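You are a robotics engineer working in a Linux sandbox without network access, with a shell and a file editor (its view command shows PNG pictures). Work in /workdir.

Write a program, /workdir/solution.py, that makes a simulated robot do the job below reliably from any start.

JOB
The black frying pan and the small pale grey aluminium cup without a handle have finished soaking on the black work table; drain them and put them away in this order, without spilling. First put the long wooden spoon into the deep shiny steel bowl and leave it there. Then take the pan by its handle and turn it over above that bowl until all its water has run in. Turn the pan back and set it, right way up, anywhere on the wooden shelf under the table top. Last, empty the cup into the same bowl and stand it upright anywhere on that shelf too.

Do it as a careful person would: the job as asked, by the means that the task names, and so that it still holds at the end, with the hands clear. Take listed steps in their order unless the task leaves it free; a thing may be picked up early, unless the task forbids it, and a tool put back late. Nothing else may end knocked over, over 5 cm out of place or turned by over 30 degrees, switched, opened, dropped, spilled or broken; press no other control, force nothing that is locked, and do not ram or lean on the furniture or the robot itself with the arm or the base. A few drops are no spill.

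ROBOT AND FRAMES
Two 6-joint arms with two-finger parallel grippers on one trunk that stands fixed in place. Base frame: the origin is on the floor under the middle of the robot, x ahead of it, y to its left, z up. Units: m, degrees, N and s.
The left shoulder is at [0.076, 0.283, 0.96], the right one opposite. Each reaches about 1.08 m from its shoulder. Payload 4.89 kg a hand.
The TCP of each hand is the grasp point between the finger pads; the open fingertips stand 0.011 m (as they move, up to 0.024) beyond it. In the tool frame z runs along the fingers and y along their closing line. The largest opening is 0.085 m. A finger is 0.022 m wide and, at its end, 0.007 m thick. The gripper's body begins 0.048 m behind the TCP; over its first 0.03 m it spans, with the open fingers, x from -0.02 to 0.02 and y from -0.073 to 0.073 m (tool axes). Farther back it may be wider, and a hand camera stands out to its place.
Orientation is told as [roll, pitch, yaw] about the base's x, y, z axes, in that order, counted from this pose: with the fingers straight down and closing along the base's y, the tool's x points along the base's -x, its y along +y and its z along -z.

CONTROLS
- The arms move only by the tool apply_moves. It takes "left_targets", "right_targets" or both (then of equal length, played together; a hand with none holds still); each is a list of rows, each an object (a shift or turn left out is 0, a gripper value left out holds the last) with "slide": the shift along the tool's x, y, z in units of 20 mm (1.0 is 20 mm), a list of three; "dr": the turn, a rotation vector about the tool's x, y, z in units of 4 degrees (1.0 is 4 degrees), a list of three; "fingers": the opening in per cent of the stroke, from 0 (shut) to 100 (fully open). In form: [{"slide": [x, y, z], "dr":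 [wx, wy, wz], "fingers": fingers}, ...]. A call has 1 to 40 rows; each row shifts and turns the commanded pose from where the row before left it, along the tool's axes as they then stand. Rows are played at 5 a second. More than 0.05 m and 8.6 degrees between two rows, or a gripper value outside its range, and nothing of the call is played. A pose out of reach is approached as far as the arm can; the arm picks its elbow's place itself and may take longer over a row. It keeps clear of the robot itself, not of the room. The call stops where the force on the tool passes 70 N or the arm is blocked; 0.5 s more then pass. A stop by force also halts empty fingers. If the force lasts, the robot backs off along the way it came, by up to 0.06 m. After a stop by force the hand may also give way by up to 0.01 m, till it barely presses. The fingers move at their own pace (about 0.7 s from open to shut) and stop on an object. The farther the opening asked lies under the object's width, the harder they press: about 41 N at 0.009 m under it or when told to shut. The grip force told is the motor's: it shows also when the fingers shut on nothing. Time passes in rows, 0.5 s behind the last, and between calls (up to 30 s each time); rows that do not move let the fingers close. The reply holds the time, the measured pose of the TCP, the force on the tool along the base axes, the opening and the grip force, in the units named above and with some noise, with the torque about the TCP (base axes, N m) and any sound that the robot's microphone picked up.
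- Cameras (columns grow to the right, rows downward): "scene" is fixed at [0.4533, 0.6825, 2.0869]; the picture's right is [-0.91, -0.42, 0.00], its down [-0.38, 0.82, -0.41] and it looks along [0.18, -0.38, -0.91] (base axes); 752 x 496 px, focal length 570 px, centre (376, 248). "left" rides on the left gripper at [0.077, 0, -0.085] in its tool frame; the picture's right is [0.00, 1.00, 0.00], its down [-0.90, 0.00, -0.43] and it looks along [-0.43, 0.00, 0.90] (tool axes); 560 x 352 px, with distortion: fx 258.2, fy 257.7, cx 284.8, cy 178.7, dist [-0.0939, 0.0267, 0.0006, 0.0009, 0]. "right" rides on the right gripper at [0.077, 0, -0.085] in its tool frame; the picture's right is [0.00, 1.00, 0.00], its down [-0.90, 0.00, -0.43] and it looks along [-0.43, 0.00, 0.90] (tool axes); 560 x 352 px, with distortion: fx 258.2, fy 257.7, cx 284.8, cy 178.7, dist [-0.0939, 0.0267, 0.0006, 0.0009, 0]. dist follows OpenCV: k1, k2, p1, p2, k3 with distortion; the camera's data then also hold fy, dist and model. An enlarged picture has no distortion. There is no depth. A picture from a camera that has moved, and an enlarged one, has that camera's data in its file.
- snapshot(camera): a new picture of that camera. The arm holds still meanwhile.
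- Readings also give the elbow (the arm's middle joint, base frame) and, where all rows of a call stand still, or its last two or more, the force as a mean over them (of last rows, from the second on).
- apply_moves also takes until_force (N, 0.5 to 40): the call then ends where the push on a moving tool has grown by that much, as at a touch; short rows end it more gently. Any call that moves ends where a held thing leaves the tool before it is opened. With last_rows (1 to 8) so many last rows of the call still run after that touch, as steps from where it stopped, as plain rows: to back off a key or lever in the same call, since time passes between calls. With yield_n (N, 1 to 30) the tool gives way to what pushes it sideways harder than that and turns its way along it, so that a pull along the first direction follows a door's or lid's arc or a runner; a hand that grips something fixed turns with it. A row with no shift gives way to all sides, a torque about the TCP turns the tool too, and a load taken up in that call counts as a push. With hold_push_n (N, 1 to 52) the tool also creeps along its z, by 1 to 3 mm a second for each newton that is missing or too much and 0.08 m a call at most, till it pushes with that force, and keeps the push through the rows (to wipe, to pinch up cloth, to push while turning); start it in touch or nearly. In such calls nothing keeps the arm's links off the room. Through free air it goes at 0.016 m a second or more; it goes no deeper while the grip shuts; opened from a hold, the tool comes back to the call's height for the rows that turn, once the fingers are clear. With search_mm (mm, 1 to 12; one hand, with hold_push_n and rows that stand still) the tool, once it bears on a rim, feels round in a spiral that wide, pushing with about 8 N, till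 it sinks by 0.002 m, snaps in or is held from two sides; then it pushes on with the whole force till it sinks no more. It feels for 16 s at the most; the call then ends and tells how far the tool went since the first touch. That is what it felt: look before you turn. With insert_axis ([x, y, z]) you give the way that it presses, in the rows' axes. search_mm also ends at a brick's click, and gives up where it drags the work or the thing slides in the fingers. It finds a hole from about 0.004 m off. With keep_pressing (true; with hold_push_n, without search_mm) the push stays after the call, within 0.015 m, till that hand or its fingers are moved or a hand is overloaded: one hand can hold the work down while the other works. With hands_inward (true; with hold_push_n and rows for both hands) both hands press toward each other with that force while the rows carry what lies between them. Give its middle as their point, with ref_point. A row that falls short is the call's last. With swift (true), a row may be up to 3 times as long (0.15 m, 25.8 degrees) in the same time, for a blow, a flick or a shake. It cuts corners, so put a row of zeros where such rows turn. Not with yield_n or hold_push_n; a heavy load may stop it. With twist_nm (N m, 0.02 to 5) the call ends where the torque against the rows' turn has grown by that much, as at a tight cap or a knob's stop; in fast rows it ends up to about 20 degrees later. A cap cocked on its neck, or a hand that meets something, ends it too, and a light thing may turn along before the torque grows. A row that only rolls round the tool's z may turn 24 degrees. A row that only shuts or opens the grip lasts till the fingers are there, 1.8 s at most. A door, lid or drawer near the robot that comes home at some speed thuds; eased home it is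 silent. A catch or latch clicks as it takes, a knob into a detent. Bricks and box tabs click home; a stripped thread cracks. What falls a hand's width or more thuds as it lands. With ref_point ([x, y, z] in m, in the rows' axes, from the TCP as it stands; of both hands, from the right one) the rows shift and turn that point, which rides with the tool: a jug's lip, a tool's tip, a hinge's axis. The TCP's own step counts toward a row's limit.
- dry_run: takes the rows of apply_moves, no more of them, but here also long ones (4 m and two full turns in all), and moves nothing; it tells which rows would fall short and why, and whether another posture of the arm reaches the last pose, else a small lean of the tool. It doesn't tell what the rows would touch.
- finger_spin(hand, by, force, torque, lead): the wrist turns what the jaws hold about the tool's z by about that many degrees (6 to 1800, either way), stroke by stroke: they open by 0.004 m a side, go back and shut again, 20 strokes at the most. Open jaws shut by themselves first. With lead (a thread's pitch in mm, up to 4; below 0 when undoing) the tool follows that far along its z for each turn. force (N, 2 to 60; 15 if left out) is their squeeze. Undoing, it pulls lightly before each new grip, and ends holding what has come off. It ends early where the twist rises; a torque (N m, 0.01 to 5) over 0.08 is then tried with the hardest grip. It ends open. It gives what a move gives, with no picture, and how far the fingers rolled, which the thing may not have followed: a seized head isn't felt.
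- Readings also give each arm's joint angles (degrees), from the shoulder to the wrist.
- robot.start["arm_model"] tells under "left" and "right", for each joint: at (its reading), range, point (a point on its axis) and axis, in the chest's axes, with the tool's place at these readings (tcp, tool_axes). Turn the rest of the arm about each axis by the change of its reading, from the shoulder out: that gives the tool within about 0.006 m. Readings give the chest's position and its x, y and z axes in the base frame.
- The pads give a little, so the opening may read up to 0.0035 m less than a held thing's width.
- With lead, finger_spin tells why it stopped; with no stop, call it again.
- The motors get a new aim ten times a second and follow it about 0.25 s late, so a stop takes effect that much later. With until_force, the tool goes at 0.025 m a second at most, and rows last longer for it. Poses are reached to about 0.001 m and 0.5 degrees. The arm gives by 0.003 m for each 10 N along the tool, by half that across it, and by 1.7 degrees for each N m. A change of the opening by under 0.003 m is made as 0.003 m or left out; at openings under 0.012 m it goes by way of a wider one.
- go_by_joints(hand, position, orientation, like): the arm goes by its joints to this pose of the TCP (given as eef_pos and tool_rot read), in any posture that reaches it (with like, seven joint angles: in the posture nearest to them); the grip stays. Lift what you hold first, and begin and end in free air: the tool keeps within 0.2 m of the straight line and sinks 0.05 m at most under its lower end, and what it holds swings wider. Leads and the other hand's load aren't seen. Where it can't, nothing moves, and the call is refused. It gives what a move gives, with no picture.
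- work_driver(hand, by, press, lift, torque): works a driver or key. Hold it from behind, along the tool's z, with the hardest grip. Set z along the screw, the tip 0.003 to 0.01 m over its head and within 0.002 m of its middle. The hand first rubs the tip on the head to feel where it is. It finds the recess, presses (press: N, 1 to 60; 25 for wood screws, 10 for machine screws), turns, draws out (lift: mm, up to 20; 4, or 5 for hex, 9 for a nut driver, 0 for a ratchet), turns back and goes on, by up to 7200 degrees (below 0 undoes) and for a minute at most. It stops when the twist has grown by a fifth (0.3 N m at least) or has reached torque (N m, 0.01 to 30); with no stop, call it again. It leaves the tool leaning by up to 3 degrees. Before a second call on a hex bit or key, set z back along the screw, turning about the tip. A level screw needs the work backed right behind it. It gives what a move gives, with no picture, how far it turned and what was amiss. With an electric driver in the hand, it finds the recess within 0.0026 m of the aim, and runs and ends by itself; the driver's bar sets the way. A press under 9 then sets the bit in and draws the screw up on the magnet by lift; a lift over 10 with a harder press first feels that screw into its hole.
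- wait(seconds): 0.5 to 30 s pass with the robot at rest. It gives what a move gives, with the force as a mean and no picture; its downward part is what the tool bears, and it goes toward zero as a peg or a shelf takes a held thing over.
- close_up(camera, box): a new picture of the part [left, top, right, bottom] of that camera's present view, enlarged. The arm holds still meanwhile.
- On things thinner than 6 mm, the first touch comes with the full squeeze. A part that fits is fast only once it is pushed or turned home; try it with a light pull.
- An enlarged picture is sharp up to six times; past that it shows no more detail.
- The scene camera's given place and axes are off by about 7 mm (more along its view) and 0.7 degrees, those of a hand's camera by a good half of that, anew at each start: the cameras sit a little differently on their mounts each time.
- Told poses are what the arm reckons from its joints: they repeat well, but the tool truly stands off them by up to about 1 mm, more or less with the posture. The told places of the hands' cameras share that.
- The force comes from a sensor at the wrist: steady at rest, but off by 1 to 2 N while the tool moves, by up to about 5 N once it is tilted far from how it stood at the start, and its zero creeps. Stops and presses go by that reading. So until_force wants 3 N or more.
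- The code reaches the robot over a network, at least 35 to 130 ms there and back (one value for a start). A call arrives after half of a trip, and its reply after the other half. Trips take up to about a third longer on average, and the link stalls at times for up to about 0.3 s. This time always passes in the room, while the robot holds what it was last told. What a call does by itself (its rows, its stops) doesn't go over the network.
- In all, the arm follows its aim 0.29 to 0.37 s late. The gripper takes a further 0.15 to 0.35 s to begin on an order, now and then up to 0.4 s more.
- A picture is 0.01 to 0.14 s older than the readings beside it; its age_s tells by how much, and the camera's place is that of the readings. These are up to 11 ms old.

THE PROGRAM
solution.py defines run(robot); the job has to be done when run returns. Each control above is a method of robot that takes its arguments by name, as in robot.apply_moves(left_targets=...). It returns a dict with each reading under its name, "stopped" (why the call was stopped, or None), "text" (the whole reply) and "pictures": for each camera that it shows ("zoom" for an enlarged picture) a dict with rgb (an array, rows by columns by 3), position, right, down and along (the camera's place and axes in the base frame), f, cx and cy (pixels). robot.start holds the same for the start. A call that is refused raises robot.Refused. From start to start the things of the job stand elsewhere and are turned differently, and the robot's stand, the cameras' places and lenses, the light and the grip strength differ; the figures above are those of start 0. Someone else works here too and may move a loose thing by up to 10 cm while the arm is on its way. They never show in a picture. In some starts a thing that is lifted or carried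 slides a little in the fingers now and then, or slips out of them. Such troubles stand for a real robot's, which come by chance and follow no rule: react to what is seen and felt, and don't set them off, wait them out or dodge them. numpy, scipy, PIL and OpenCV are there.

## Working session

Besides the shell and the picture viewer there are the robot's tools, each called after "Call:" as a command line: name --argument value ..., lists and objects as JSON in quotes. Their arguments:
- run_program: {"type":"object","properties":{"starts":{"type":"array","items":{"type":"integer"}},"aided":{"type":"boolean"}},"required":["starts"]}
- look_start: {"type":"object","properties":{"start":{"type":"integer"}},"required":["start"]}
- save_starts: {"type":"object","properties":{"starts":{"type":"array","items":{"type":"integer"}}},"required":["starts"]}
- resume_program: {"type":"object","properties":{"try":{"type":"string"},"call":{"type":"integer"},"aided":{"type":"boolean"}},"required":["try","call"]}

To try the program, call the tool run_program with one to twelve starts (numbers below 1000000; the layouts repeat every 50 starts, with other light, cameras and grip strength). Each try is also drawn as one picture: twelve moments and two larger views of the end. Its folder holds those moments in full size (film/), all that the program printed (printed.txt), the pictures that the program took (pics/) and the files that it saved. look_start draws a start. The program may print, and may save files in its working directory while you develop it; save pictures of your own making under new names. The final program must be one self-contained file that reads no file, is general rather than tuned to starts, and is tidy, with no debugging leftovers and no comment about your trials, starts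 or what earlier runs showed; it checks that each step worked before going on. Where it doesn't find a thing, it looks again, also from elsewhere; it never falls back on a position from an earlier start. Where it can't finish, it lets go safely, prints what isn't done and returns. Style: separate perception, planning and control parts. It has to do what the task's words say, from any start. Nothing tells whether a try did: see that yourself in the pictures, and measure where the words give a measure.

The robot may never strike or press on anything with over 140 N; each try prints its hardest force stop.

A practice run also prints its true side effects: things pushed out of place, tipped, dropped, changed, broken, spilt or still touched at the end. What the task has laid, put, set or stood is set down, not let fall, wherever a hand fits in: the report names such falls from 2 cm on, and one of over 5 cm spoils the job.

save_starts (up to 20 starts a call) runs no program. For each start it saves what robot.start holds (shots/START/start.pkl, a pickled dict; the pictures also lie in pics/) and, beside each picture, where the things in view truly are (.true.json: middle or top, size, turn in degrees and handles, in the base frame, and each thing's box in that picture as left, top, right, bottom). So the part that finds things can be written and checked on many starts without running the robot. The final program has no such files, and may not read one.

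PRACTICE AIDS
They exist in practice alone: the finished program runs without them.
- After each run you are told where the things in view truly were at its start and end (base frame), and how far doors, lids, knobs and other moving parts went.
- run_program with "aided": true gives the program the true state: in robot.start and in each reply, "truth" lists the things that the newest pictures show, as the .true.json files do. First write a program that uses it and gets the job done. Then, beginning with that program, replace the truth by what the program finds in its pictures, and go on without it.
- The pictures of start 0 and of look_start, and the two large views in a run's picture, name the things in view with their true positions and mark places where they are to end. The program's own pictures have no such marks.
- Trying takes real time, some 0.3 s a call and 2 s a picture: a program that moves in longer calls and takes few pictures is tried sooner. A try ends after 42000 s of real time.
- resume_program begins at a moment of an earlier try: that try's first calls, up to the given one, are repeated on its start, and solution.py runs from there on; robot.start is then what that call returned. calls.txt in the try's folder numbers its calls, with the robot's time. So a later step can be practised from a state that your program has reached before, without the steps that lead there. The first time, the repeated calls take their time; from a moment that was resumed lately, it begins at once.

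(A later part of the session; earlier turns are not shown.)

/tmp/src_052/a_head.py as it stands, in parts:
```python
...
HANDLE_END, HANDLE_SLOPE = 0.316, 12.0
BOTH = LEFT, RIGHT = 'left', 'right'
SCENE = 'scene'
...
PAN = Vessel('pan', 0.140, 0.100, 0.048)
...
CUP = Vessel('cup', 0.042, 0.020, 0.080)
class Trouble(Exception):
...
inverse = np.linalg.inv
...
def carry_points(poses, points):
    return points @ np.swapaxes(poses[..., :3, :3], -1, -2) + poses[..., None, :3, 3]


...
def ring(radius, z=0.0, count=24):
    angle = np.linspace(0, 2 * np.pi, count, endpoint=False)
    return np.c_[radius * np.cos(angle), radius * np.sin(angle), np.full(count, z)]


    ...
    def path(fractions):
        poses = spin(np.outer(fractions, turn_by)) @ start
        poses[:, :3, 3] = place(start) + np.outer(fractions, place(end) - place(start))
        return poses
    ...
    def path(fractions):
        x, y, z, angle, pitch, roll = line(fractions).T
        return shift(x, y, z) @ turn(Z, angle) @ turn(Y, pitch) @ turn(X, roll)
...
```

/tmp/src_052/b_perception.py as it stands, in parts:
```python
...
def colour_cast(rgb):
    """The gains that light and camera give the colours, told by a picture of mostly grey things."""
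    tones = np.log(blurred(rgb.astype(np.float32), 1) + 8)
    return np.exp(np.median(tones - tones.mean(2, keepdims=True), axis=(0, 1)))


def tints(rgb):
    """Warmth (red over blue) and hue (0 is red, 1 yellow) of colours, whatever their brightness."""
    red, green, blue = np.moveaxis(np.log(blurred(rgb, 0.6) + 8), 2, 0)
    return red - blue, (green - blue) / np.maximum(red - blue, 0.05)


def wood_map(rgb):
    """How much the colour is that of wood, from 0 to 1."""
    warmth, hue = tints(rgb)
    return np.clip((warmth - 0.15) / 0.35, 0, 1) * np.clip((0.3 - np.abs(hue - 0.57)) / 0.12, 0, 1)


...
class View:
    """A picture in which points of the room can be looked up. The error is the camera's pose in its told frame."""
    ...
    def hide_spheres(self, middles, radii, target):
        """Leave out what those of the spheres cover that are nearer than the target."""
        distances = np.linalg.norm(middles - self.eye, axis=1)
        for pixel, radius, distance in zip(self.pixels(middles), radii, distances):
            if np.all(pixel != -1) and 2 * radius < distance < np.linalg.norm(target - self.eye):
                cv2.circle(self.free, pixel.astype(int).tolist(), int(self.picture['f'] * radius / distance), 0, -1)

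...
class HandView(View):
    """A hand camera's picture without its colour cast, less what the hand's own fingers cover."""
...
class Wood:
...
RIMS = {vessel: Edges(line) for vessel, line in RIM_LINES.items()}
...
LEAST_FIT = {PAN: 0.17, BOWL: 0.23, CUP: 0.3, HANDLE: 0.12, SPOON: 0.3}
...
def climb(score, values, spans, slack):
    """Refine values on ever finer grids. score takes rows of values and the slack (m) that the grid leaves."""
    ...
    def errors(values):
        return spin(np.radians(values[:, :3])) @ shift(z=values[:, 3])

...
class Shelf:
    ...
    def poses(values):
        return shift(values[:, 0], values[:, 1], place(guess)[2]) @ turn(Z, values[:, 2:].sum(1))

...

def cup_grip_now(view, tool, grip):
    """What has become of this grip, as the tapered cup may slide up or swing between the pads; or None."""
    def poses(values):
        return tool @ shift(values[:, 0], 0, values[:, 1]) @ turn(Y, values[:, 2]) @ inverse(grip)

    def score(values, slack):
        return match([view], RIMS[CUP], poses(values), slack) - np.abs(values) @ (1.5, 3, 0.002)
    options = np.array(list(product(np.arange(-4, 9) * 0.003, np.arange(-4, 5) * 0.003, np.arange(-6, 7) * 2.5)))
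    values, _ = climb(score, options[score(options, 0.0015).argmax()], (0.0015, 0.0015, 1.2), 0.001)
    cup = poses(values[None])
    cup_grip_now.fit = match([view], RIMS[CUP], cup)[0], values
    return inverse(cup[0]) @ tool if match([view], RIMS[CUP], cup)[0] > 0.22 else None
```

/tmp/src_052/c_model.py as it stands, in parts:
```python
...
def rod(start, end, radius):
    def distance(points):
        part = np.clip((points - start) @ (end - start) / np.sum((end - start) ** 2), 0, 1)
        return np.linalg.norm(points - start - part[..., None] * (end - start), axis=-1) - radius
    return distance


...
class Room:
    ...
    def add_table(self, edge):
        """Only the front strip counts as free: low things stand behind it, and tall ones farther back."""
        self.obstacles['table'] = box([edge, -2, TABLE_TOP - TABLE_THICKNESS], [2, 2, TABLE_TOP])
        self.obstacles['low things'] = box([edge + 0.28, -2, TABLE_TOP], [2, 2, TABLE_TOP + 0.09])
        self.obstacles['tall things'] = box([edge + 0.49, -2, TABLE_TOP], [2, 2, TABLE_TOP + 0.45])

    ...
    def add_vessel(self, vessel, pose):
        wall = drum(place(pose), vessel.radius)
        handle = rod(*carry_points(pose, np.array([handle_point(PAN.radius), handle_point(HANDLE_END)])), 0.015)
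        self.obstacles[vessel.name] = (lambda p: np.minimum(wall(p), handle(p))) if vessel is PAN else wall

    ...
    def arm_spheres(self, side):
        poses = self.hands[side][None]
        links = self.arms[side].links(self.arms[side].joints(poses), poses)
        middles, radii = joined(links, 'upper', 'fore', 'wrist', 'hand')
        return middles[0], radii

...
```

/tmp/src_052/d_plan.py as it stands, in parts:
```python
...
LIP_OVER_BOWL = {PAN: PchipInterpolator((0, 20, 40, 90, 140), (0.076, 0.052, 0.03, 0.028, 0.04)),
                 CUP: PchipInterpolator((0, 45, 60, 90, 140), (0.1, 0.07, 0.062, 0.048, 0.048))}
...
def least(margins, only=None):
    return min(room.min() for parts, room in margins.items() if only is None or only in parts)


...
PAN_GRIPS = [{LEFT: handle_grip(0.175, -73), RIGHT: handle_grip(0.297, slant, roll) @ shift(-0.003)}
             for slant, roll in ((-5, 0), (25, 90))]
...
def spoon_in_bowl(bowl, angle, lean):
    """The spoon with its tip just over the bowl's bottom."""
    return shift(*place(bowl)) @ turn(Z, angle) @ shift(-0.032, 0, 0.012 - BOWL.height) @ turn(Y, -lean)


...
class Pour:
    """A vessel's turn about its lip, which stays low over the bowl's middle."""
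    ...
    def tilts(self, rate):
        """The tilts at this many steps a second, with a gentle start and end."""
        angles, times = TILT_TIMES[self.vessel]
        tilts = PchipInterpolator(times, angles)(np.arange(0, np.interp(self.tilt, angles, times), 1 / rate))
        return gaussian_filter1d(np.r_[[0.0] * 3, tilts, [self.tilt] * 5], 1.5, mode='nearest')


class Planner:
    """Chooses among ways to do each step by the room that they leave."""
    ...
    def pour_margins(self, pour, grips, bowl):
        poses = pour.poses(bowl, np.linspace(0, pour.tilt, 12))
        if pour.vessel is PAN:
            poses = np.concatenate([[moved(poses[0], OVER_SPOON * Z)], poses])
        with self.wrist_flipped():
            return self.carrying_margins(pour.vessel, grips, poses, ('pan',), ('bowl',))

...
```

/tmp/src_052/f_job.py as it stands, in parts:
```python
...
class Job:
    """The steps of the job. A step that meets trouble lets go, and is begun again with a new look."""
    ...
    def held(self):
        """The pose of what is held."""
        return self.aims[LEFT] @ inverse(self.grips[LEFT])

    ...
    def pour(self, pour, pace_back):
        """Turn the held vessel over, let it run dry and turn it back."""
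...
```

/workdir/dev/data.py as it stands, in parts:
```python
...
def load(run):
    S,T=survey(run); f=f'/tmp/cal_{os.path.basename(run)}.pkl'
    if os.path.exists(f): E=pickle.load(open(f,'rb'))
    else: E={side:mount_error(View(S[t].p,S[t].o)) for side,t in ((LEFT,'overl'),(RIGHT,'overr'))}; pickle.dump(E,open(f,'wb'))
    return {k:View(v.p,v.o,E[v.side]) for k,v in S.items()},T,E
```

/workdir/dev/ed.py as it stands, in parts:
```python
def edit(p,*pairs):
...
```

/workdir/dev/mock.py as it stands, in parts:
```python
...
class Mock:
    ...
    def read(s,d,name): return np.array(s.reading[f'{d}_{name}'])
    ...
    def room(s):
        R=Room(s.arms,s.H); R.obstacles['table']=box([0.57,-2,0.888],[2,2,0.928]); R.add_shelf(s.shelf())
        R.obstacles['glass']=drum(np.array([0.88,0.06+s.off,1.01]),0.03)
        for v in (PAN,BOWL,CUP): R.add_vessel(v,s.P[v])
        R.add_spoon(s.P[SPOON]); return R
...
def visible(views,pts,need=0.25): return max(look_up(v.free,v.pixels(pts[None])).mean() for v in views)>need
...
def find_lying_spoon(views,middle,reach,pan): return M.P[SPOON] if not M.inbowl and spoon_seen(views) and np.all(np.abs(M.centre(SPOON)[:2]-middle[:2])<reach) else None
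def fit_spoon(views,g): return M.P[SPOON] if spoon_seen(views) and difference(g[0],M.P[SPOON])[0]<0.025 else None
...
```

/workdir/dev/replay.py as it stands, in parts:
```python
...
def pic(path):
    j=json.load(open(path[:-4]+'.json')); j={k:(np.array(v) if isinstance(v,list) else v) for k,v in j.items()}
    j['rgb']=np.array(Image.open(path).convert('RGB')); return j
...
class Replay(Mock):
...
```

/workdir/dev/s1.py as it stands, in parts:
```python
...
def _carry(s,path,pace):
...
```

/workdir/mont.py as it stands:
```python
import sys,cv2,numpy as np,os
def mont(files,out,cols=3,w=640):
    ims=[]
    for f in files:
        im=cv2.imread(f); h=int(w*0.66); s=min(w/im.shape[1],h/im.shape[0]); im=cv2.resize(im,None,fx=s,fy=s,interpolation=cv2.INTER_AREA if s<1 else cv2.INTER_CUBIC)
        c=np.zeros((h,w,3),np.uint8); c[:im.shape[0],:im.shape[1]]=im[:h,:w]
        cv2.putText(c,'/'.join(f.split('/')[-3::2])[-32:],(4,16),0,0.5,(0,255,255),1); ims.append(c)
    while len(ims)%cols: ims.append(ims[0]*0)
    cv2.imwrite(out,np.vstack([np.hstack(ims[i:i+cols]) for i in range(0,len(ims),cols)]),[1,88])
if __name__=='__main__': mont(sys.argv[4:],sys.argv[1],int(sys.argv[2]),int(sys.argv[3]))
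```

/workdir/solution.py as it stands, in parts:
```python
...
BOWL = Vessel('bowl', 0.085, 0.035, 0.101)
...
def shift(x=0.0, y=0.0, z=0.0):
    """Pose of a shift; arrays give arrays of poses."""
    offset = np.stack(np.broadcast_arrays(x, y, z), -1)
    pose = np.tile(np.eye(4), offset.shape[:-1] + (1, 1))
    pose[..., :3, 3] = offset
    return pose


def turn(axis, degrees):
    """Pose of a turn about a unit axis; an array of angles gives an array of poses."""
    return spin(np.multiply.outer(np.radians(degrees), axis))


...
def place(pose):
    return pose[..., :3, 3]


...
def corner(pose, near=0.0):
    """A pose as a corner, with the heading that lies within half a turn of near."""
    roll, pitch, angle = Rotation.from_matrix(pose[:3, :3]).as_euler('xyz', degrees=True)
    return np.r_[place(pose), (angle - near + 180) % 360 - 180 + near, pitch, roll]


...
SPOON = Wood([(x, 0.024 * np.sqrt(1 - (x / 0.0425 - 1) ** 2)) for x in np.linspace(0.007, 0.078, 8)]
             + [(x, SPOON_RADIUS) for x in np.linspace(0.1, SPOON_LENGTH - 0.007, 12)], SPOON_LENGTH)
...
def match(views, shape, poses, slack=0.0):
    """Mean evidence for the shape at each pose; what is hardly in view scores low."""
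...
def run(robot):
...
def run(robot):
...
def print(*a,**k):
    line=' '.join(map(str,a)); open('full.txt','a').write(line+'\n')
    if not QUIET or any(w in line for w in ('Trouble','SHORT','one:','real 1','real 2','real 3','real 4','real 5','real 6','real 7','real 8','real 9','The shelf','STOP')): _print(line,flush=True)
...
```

View /workdir/v/a.jpg

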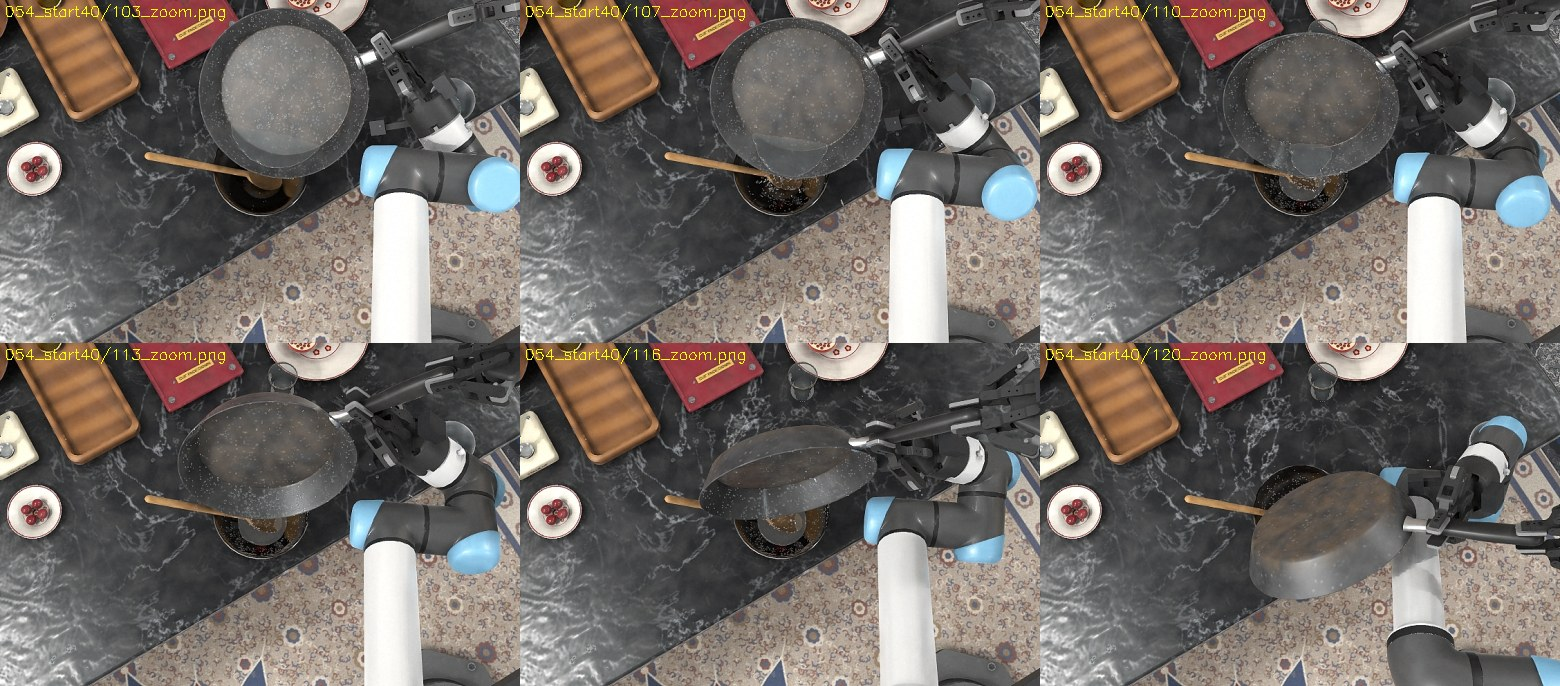

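```bash
cd /workdir && python3 mont.py v/a.jpg 2 600 runs/052_start43/pics/072_zoom.png $(ls runs/054_start43/pics/*zoom.png | head -1); for f in runs/0[3-5]*/full.txt; do l=$(grep -E " wait r " $f | head -1 | sed 's/.*o\([0-9.]*\) g\([0-9]*\) | in hand/g\2/'); b=$(grep -B3 -E "within_reach" $f | grep " carry r" | head -1 | sed 's/.*in hand//'); w=$(grep within_reach $f | head -1 | sed 's/.*reach//'); [ -n "$l" ] && echo "$(dirname $f | cut -c6-) $w | $b | $l" | cut -c1-170; done | tail -40
```

```text
045_start16  53 248 285 120 |  [[4, -3, 0], [5, 0, 2]] tilt2 foot1.05 | g27 [[1, -5, 13], [3, 2, 1]] tilt119 foot0.976
045_start5  53 240 310 132 |  [[-1, 0, -1], [-1, 0, 1]] tilt1 foot1.051 | g20 [[-2, -1, 9], [-1, 2, -3]] tilt131 foot0.983
045_start53  61 248 285 132 |  [[2, -2, 1], [2, -1, 2]] tilt1 foot1.054 | g34 [[1, -5, 9], [2, 0, -4]] tilt130 foot0.98
045_start71  57 232 310 132 |  [[-4, -7, 1], [-3, -2, 0]] tilt0 foot1.056 | g41 [[-4, -6, 5], [-3, -2, -3]] tilt131 foot0.984
045_start79  61 248 298 132 |  [[-1, 0, -1], [0, 0, 1]] tilt1 foot1.05 | g24 [[-2, -3, 13], [-1, 3, -1]] tilt130 foot0.978
047_start16  57 245 285 120 |  [[4, -3, -1], [5, -3, 1]] tilt1 foot1.052 | g26 [[5, -9, 6], [5, 0, 1]] tilt120 foot0.982
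047_start32  53 225 298 120 |  [[0, 1, 1], [1, 0, 1]] tilt1 foot1.054 | g39 [[-1, -2, 4], [0, 1, -4]] tilt119 foot0.986
047_start53  61 245 285 132 |  [[1, -2, 0], [2, -1, 1]] tilt2 foot1.051 | g34 [[3, -14, 8], [3, 3, -1]] tilt127 foot0.971
047_start60  57 235 285 132 |  [[2, -5, 0], [2, 1, 0]] tilt1 foot1.055 | g43 [[1, -9, 5], [0, 9, -1]] tilt130 foot0.977
047_start71  57 225 310 132 |  [[-2, -4, 0], [-2, -1, 0]] tilt0 foot1.056 | g41 [[-4, -17, 7], [-4, 0, -2]] tilt134 foot0.974
047_start79  61 245 298 132 |  [[-1, 1, 0], [0, -1, 1]] tilt2 foot1.053 | g24 [[-1, -13, 9], [-1, -1, -1]] tilt133 foot0.976
048_start101  57 235 298 132 |    t=155 #62 carry r F[-0.4, 3.0, 4.7] o21.2 g37 | l F[-2.0, 0.9, -11.3] o19.6 g37 |    t=178 #68 wait r F[-1.8, 0.2, 6.6] o21.2 g37 | l F[
048_start152  57 245 285 132 |    t=203 #87 carry r F[-3.1, 1.9, 9.0] o21.1 g20 | l F[-0.2, 0.2, -17.8] o19.1 g19 |    t=225 #93 wait r F[1.3, 6.0, 6.7] o20.9 g20 | l F[-
048_start204  57 245 285 132 |    t=164 #63 carry r F[0.8, 3.2, 9.5] o21.1 g26 | l F[1.8, -2.4, -14.5] o19.6 g26 |    t=187 #69 wait r F[2.5, 2.7, 9.9] o21.1 g26 | l F[-2
048_start255  53 235 310 132 |    t=162 #63 carry r F[3.1, 4.4, 7.0] o30.4 g25 | l F[-6.0, -7.5, -15.9] o19.6 g25 |    t=184 #69 wait r F[3.7, 2.9, 8.0] o30.4 g25 | l F[-
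048_start308  57 245 298 132 |    t=161 #62 carry r F[-0.7, 2.4, 7.4] o21.2 g41 | l F[-2.2, -0.9, -10.5] o19.6 g41 |    t=184 #68 wait r F[2.1, 6.7, 7.5] o21.2 g40 | l F[
048_start359  61 245 298 132 |    t=183 #74 carry r F[1.7, 0.5, 5.3] o21.5 g24 | l F[0.6, 1.2, -16.7] o19.6 g24 |    t=206 #80 wait r F[1.6, 3.8, 5.2] o21.1 g23 | l F[2.8
048_start412  57 245 298 132 |    t=160 #65 carry r F[0.4, -0.1, 8.3] o21.3 g42 | l F[0.1, 0.1, -15.7] o19.2 g42 |    t=182 #71 wait r F[5.3, 6.0, 5.1] o21.3 g41 | l F[-1
048_start469  57 245 285 120 |    t=156 #62 carry r F[-1.0, -2.7, 11.7] o21.3 g43 | l F[4.2, -1.3, -21.7] o19.5 g43 |    t=178 #68 wait r F[4.3, 2.9, 7.1] o21.3 g43 | l F
048_start525  53 225 310 132 |    t=156 #64 carry r F[1.2, 1.9, 5.6] o21.6 g34 | l F[-4.1, -4.9, -15.6] o19.6 g34 |    t=179 #70 wait r F[-0.9, 3.8, 5.8] o21.2 g33 | l F[
048_start586  61 245 298 132 |    t=157 #62 carry r F[2.4, 4.9, 8.3] o21.1 g40 | l F[-5.8, -2.3, -16.7] o19.5 g41 |    t=179 #68 wait r F[4.7, 10.6, 6.4] o21.1 g41 | l F[
048_start634  57 245 298 132 |    t=160 #63 carry r F[2.2, 3.3, 11.5] o21.1 g42 | l F[-1.8, -6.6, -21.2] o19.5 g42 |    t=182 #69 wait r F[1.3, 3.7, 10.2] o21.1 g42 | l F
048_start677  57 245 298 132 |    t=155 #62 carry r F[-1.4, -2.5, 7.4] o21.6 g42 | l F[-0.5, 2.9, -14.0] o19.4 g42 |    t=178 #68 wait r F[1.9, 4.3, 5.3] o21.2 g41 | l F[
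```

View /workdir/v/a.jpg

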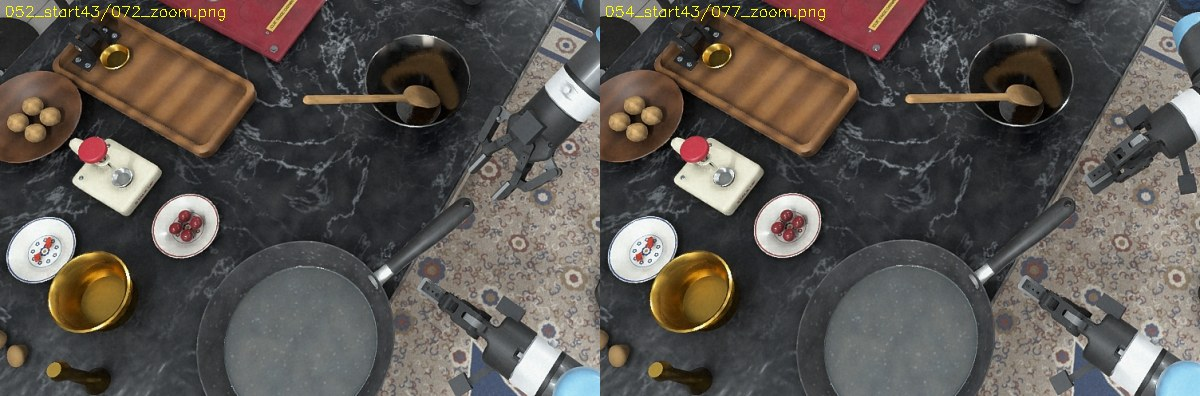

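```bash
cd /workdir && diff <(grep -v '\.fit = ' <(cat src/*.py)) runs/052_start43/solution.py | head -5; cat > dev/p43b.py <<'EOF'
import sys; a=sys.argv[1:]; __name__='x'
exec(open('/workdir/dev/mock.py').read().split('def visible(views')[0])
exec('from PIL import Image'+open('/workdir/dev/replay.py').read().split('from PIL import Image')[1].split('def pairs')[0])
_f=find_spoon_in_bowl; N=[0]
def find_spoon_in_bowl(views,bowl,pan):
    angles, rises = np.array(list(product(np.arange(0.0, 360, 3), (37, 42, 47)))).T
    G=shift(*place(bowl)) @ turn(Z, angles) @ shift(-0.033, 0, 0.012 - BOWL.height) @ turn(Y, -rises)
    sc=match(views,SPOON,G,0.003); print(' scores by 15deg',(sc.reshape(24,15).max(1)*100).round().astype(int))
    r=_f(views,bowl,pan); s=fit_spoon(views,G); f=fit_spoon.fit
    l=find_lying_spoon(views,place(bowl),0.3,pan)
    print(' ->',None if r is None else corner(r),'raw',None if s is None else (corner(s),round(f,3),match(views,SPOON,s[None])),'lying',None if l is None else (corner(l),match(views,SPOON,l[None])))
    N[0]+=1
    if N[0]==2: raise Stop
    return r
for r_ in a:
    print(r_); M=Replay(r_); N[0]=0
    try: run(M)
    except Stop: pass
EOF
OMP_NUM_THREADS=1 python3 dev/p43b.py runs/052_start43; for s in 40 43; do grep -E "snapshot|close" runs/052_start$s/calls.txt | head -22 | awk '{printf "%s:%s ", $1,$2}'; echo; done
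```

```text
runs/052_start43
 scores by 15deg [2 0 1 1 2 2 0 0 0 0 0 0 0 0 0 0 0 0 0 0 1 1 2 2]
 -> None raw None lying (array([ 0.729,  0.35 ,  0.984, 89.919,  0.   ,  0.   ]), array([0.421], dtype=float32))
 scores by 15deg [ 8  8  9 17 23 10 10  6  5  6  9 10  9  9 10 13 21 18 14 11 11 10  7  7]
 -> [  0.673   0.191   0.939  59.472 -37.     -0.   ] raw (array([  0.673,   0.191,   0.939,  59.472, -37.   ,  -0.   ]), np.float64(0.346), array([0.35], dtype=float32)) lying (array([   0.853,    0.532,    0.99 , -116.653,    0.   ,    0.   ]), array([0.361], dtype=float32))
2:2.6 3:2.8 5:8.4 7:11.8 8:11.9 10:15.9 11:16.0 13:22.8 15:25.6 20:36.8 23:43.0 26:47.7 27:47.8 28:49.0 30:51.6 31:51.8 32:52.0 33:52.1 36:65.8 48:120.3 49:120.5 50:120.7 
2:2.5 3:2.8 5:8.4 7:11.8 8:11.9 10:15.9 11:16.0 13:22.2 15:25.1 20:36.1 23:42.2 26:46.7 27:46.8 28:48.0 30:50.6 31:50.8 32:51.0 35:63.8 47:119.7 48:119.9 49:120.0 54:138.0 
```

```bash
cd /workdir && cat > /tmp/w.py <<'EOF'
import sys; __name__='x'
exec(open('/workdir/dev/mock.py').read().split('def visible(views')[0])
exec('from PIL import Image'+open('/workdir/dev/replay.py').read().split('from PIL import Image')[1].split('def pairs')[0])
rows=[]
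for run in ('052_start43','052_start40'):
    row=[]
    for first,name in (('002_left','012_left'),('002_left','032_left'),('003_right','033_right')):
        P=f'runs/{run}/pics/'; c=colour_cast(pic(P+first+'.png')['rgb']); v=HandView(pic(P+name+'.png'),np.eye(4),0.046,c); print(run,name,c)
        row.append(np.vstack([np.clip(v.rgb,0,255),np.dstack([wood_map(v.rgb)*255]*3)]))
        if name=='032_left':
            w,h=tints(v.rgb); print([(y,v.rgb[y,283].round(),round(float(w[y,283]),2),round(float(h[y,283]),2)) for y in (30,80,130,180,220)])
    rows.append(np.hstack(row))
Image.fromarray(np.vstack(rows).astype(np.uint8)).resize((1260,1056)).save('v/a.jpg')
EOF
python3 /tmp/w.py
```

```text
052_start43 012_left [1.014 0.996 0.987]
052_start43 032_left [1.014 0.996 0.987]
[(30, array([157., 120.,  81.], dtype=float32), 0.62, 0.6), (80, array([120.,  90.,  62.], dtype=float32), 0.61, 0.57), (130, array([152., 113.,  74.], dtype=float32), 0.66, 0.59), (180, array([165., 127.,  86.], dtype=float32), 0.6, 0.6), (220, array([90., 67., 45.], dtype=float32), 0.61, 0.59)]
052_start43 033_right [0.98  1.002 1.015]
052_start40 012_left [1.013 0.989 0.996]
052_start40 032_left [1.013 0.989 0.996]
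[(30, array([143., 109.,  72.], dtype=float32), 0.63, 0.6), (80, array([124.,  94.,  63.], dtype=float32), 0.61, 0.58), (130, array([145., 109.,  71.], dtype=float32), 0.66, 0.6), (180, array([155., 121.,  81.], dtype=float32), 0.6, 0.62), (220, array([118.,  90.,  60.], dtype=float32), 0.62, 0.59)]
052_start40 033_right [0.976 0.989 1.033]
```

View /workdir/v/a.jpg

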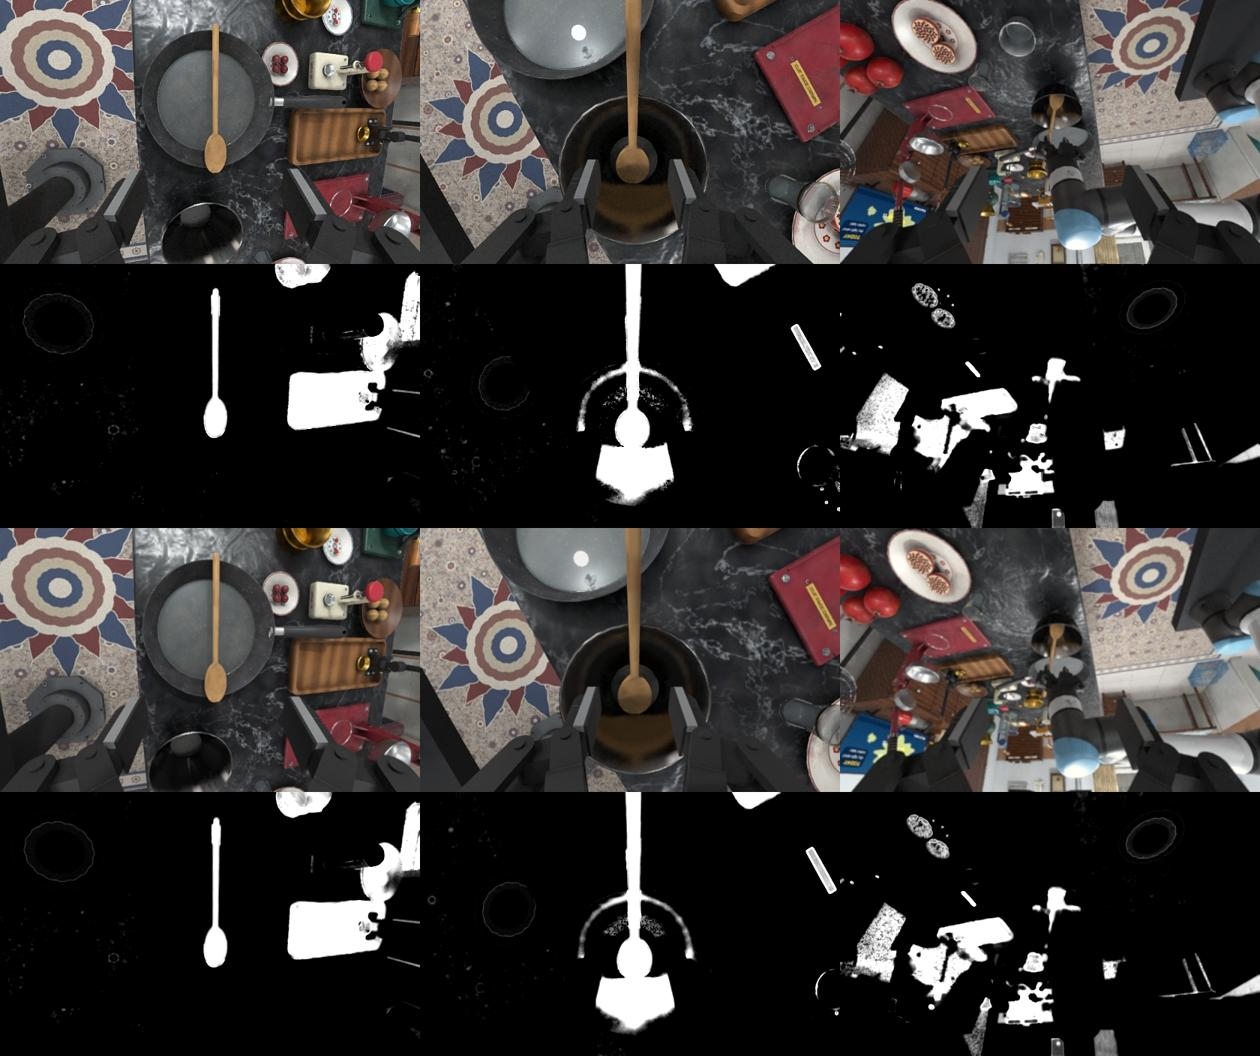

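```bash
cd /workdir && ls runs/054_start40/pics/*right.png | tail -12 | tr '\n' ' '; python3 mont.py v/a.jpg 3 520 $(ls runs/054_start40/pics/*right.png | tail -11 | sed -n '1p;4p;5p;7p;9p;11p'); head -c 900 runs/054_start40/truth.jsonl | tail -c 500; for r in runs/047_start*; do echo $r $(wc -l < $r/truth.jsonl); done
```

```text
runs/054_start40/pics/071_right.png runs/054_start40/pics/085_right.png runs/054_start40/pics/088_right.png runs/054_start40/pics/090_right.png runs/054_start40/pics/095_right.png runs/054_start40/pics/099_right.png runs/054_start40/pics/104_right.png runs/054_start40/pics/108_right.png runs/054_start40/pics/111_right.png runs/054_start40/pics/114_right.png runs/054_start40/pics/117_right.png runs/054_start40/pics/121_right.png , 0.5, 0.971], "size": [0.456, 0.28, 0.086], "yaw": 0.0, "tilt": 0, "foot_top_z": [0.928, 1.014], "handles": [[0.977, 0.5, 0.992]]}, {"name": "aluminium cup", "centre": [0.611, -0.14, 0.968], "size": [0.084, 0.084, 0.08], "yaw": -117.0, "tilt": 0, "foot_top_z": [0.928, 1.008]}]}
{"n": 3, "cam": ["right"], "truth": [{"name": "wooden spoon", "centre": [0.731, 0.5, 0.984], "size": [0.299, 0.048, 0.016], "yaw": -90.0, "tilt": 12, "foot_top_z": [0.969, 0.999], "handles": [[0.732, 0.559, 0.983]]}, {"nruns/047_start16 61
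runs/047_start32 61
runs/047_start53 61
runs/047_start60 65
runs/047_start71 63
runs/047_start79 60
```

View /workdir/v/a.jpg

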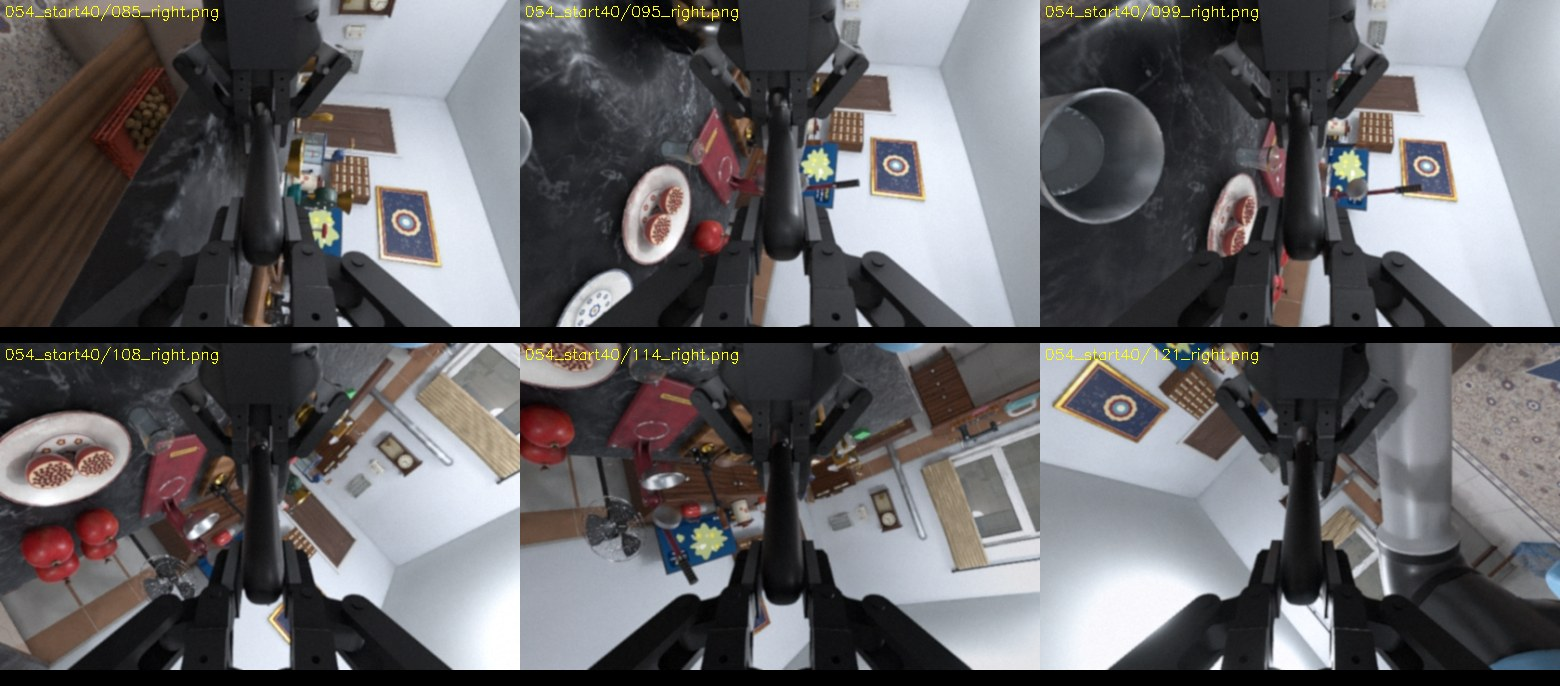

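```bash
cd /workdir && cat > /tmp/s.py <<'EOF'
import sys; __name__='x'
exec(open('/workdir/dev/mock.py').read().split('def visible(views')[0])
bowl=shift(0.7,0.22,1.029); T=np.array([0,20,30,40,50,60,70,80,90,105,120,132.])
pts=np.vstack([ring(0.14,0,180),ring(0.125,-0.024,120),ring(0.1,-0.048,120)])
rim=carry_points(bowl,ring(0.085,0,120))
for name,lips in (('now',LIP_OVER_BOWL[PAN]),('A',PchipInterpolator((0,20,40,55,80,140),(0.076,0.052,0.035,0.04,0.06,0.07)))):
  LIP_OVER_BOWL[PAN]=lips; print(name,T)
  for sp in (45,60,75):
    spoon=spoon_in_bowl(bowl,sp,44); d=rod(place(spoon),place(spoon@shift(0.299)),0.006)
    for sag in (0,7,13):
        P=Pour(PAN,57,245,298,132).poses(bowl,T)@shift(0.29)@turn(Z,sag)@shift(-0.29); q=carry_points(P,pts)
        print(f' spoon{sp} sag{sag:2}',(d(q).min(1)*1000).round().astype(int), ('rim',(np.linalg.norm(q[:,:,None]-rim,axis=-1).min((1,2))*1000).round().astype(int)) if sp==60 else '')
S=pickle.load(open('shots/0/start.pkl','rb')); M=Mock(0,'n'); P=Planner(S,M.H); P.edge=0.57; P.room.add_table(0.57)
for b in ((0.68,0.61),):
  bowl=shift(*b,1.029); P.room.add_vessel(BOWL,bowl); P.room.add_vessel(CUP,shift(0.756,0.914,1.008))
  for G in PAN_GRIPS:
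    R=[]
    for v in product((49,53,57,61),range(205,266,10),(260,272,285,298,310,325),(132,120,105)):
        m=P.pour_margins(Pour(PAN,*v),G,bowl); k=min(m,key=lambda k:m[k].min()); R.append((round(least(m),3),v,k,int(m[k].argmin())))
    for t in (132,120,105): print(sorted([r for r in R if r[1][3]==t])[-3:])
EOF
OMP_NUM_THREADS=1 python3 /tmp/s.py
```

```text
now [  0.  20.  30.  40.  50.  60.  70.  80.  90. 105. 120. 132.]
 spoon45 sag 0 [59 40 28 19 14 11 18 23 30 40 47 49] 
 spoon45 sag 7 [47 30 18 10  8  9 17 18 21 24 27 29] 
 spoon45 sag13 [45 29 18 11 11 13 17 18 16 14 15 19] 
 spoon60 sag 0 [70 53 42 34 29 24 18 16 21 31 39 42] ('rim', array([28, 24, 21, 24, 33, 43, 47, 48, 48, 49, 51, 53]))
 spoon60 sag 7 [56 39 27 19 16 13 11 11 14 18 22 25] ('rim', array([28, 16,  8,  8, 14, 16, 15, 14, 14, 15, 20, 25]))
 spoon60 sag13 [52 34 22 15 12 11 10 10 10 11 14 18] ('rim', array([28,  7,  4,  1,  5,  2,  6,  5,  3,  6,  6,  3]))
 spoon75 sag 0 [78 63 52 45 41 37 33 26 19 19 28 31] 
 spoon75 sag 7 [63 46 34 26 24 22 19 17 13 12 16 19] 
 spoon75 sag13 [56 38 26 18 15 14 13 12 11 11 13 17] 
A [  0.  20.  30.  40.  50.  60.  70.  80.  90. 105. 120. 132.]
 spoon45 sag 0 [59 40 30 22 19 21 34 46 55 65 71 71] 
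 spoon45 sag 7 [47 30 20 14 14 20 32 41 45 49 52 52] 
 spoon45 sag13 [45 29 20 15 17 23 32 38 39 40 41 42] 
 spoon60 sag 0 [70 53 44 37 34 33 35 39 44 54 62 63] ('rim', array([28, 24, 24, 28, 41, 57, 70, 77, 80, 83, 84, 84]))
 spoon60 sag 7 [56 39 29 23 22 23 28 34 37 43 47 48] ('rim', array([28, 16, 11, 12, 22, 30, 38, 43, 46, 49, 53, 57]))
 spoon60 sag13 [52 34 24 18 18 21 28 33 35 38 40 41] ('rim', array([28,  7,  3,  3,  2,  5, 11, 16, 18, 23, 29, 35]))
 spoon75 sag 0 [78 63 54 48 46 46 47 46 43 45 51 52] 
 spoon75 sag 7 [63 46 36 29 29 31 35 38 37 38 41 42] 
 spoon75 sag13 [56 38 27 21 21 24 30 34 35 37 39 40] 
[(np.float64(0.003), (61, 235, 298, 132), ('left', 'itself'), 12), (np.float64(0.003), (61, 245, 298, 132), ('left', 'itself'), 12), (np.float64(0.004), (61, 225, 310, 132), ('left', 'itself'), 12)]
[(np.float64(0.019), (61, 235, 298, 120), ('left', 'itself'), 12), (np.float64(0.019), (61, 245, 285, 120), ('left', 'itself'), 12), (np.float64(0.019), (61, 255, 285, 120), ('left', 'itself'), 12)]
[(np.float64(0.028), (61, 235, 285, 105), ('left', 'itself'), 12), (np.float64(0.032), (61, 255, 272, 105), ('right', 'joints'), 10), (np.float64(0.033), (61, 265, 272, 105), ('left', 'itself'), 12)]
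[(np.float64(-0.02), (61, 265, 298, 132), ('right', 'joints'), 0), (np.float64(-0.02), (61, 265, 310, 132), ('right', 'joints'), 0), (np.float64(-0.02), (61, 265, 325, 132), ('right', 'joints'), 0)]
[(np.float64(-0.02), (61, 265, 298, 120), ('right', 'joints'), 0), (np.float64(-0.02), (61, 265, 310, 120), ('right', 'joints'), 0), (np.float64(-0.02), (61, 265, 325, 120), ('right', 'joints'), 0)]
[(np.float64(-0.02), (61, 265, 298, 105), ('right', 'joints'), 0), (np.float64(-0.02), (61, 265, 310, 105), ('right', 'joints'), 0), (np.float64(-0.02), (61, 265, 325, 105), ('right', 'joints'), 0)]
```

```bash
cd /workdir && cat >> src/b_perception.py <<'EOF'
EOF
python3 - <<'EOF'
import sys; sys.path.insert(0,'/workdir/dev')
from ed import edit
edit('/workdir/src/b_perception.py',
('''def cup_grip_now(view, tool, grip):''','''def pan_slip(view, pan):
    """How far the pan's middle has shifted from this pose, as its handle may swing sideways between the pads; or None."""
    def slips(values):
        end = shift(HANDLE_END - 0.025)
        return shift(*place(shift(values[:, 1]) @ end @ turn(Z, values[:, 0]) @ inverse(end)).T)

    def score(values, slack):
        return match([view], RIMS[PAN], pan @ slips(values), slack) - np.abs(values) @ (0.003, 3)
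    options = np.array(list(product(np.arange(-8, 20.1, 0.5), np.arange(-4, 5) * 0.003)))
    values, fit = climb(score, options[score(options, 0.0015).argmax()], (0.3, 0.0015), 0.001)
    pan_slip.fit = fit, values
    return slips(values[None])[0] if fit > LEAST_FIT[PAN] else None


def cup_grip_now(view, tool, grip):'''))
EOF
cat > dev/slip.py <<'EOF'
import sys; a=sys.argv[1:]; __name__='x'
exec(open('/workdir/dev/mock.py').read().split('def visible(views')[0])
exec('from PIL import Image'+open('/workdir/dev/replay.py').read().split('from PIL import Image')[1].split('def pairs')[0])
def look(s,f,tag):
    v=View(pic(f),s.cameras.errors[SCENE])
    for d in BOTH: v.hide_spheres(*s.room.arm_spheres(d),place(s.held()))
    t=time.process_time(); r=pan_slip(v,s.held()); out.append(f'{tag}:{pan_slip.fit[0]:.2f} {pan_slip.fit[1][0]:.1f}/{pan_slip.fit[1][1]*1000:.0f}')
_h=Job.has_moved
def h(s,v,*c):
    if s.load is PAN: look(s,M.files[0],'z%.2f'%place(s.held())[2])
    return _h(s,v,*c)
Job.has_moved=h
def p(s,pour,pace):
    if '054' in r_:
        T=pour.tilts(5); Z_=[f for f in M.files if 'zoom' in f]
        for b,f in zip((40,50,56,62,70,len(T)),Z_):
            q=pour.poses(s.places[BOWL],T)[b-1]
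            for d in BOTH: s.aims[d]=q@s.grips[d]
            look(s,f,'t%.0f'%T[b-1])
    raise Stop
Job.pour=p
def nxt(s,name):
    while name not in s.files[0]: s.files.pop(0)
    return {'pictures':{name:pic(s.files.pop(0))}}
_take=Job.take; _carry=Job.carry
def skip(s):
    if '054' in r_: M.files.pop(0)
def take(s,*k): _take(s,*k); skip(s)
def carry(s,*k): _carry(s,*k); skip(s)
Job.take=take; Job.carry=carry
for r_ in a:
    M=Replay(r_); out=[]
    try: run(M)
    except Stop: pass
    except AssertionError as e: out.append(str(e))
    print(r_[5:],' | '.join(out),flush=True)
EOF
export OMP_NUM_THREADS=1; (python3 dev/slip.py runs/054_start40 runs/052_start4{0,1,2,4} runs/051_start{1000,1056,1107,1161,1214} > /tmp/p1.txt 2>&1 & python3 dev/slip.py runs/054_start43 runs/052_start4{6,7,8,9} runs/051_start{1267,1320,1428,1481,1538} > /tmp/p2.txt 2>&1; wait); cat /tmp/p1.txt /tmp/p2.txt
```

```text
054_start40 z1.24:0.32 3.7/-6 | z1.11:0.40 3.8/-5 | t29:0.40 5.1/-6 | t42:0.37 5.9/-8 | t54:0.32 6.5/-9 | t67:0.26 7.7/-12 | t86:0.14 10.3/-10 | t132:0.10 3.4/0
052_start40 z1.24:0.33 3.3/-7 | z1.11:0.36 4.8/-7
052_start41 z1.24:0.39 -1.0/2 | z1.11:0.42 0.3/3
052_start42 z1.24:0.36 -1.3/-3 | z1.11:0.43 0.2/3
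052_start44 z1.24:0.39 -0.1/-2 | z1.11:0.43 0.1/-3
051_start1000 z1.24:0.36 0.5/5 | z1.11:0.40 0.9/4
051_start1056 z1.24:0.24 -3.6/11 | z1.11:0.28 -0.9/8
051_start1107 z1.24:0.44 -0.2/2 | z1.11:0.39 0.4/-1
051_start1161 z1.24:0.31 -2.4/6 | z1.11:0.29 -0.7/3
051_start1214 z1.24:0.09 2.5/-5 | z1.11:0.07 1.3/-1
054_start43 z1.24:0.32 -1.2/3 | z1.11:0.30 0.3/2 | t29:0.40 2.0/1 | t42:0.34 5.9/-1 | t54:0.16 5.5/-1 | t67:0.12 9.2/-3 | t86:0.13 3.7/-6 | t132:0.13 -0.5/0
052_start46 z1.24:0.40 -1.6/1 | z1.11:0.36 -0.1/0
052_start47 z1.24:0.33 -0.5/7 | z1.11:0.40 0.8/7
052_start48 z1.24:0.35 -0.4/2 | z1.11:0.35 -0.0/2
052_start49 z1.24:0.32 -1.0/0 | z1.11:0.41 -0.2/2
051_start1267 z1.24:0.25 -0.8/2 | z1.11:0.31 0.3/5
051_start1320 z1.24:0.37 -0.4/2 | z1.11:0.36 0.2/3
051_start1428 z1.24:0.39 1.9/-6 | z1.11:0.37 2.9/-5
051_start1481 z1.24:0.34 -1.3/4 | z1.11:0.38 -0.3/3
051_start1538 z1.24:0.38 -0.1/4 | z1.11:0.38 0.5/4
```

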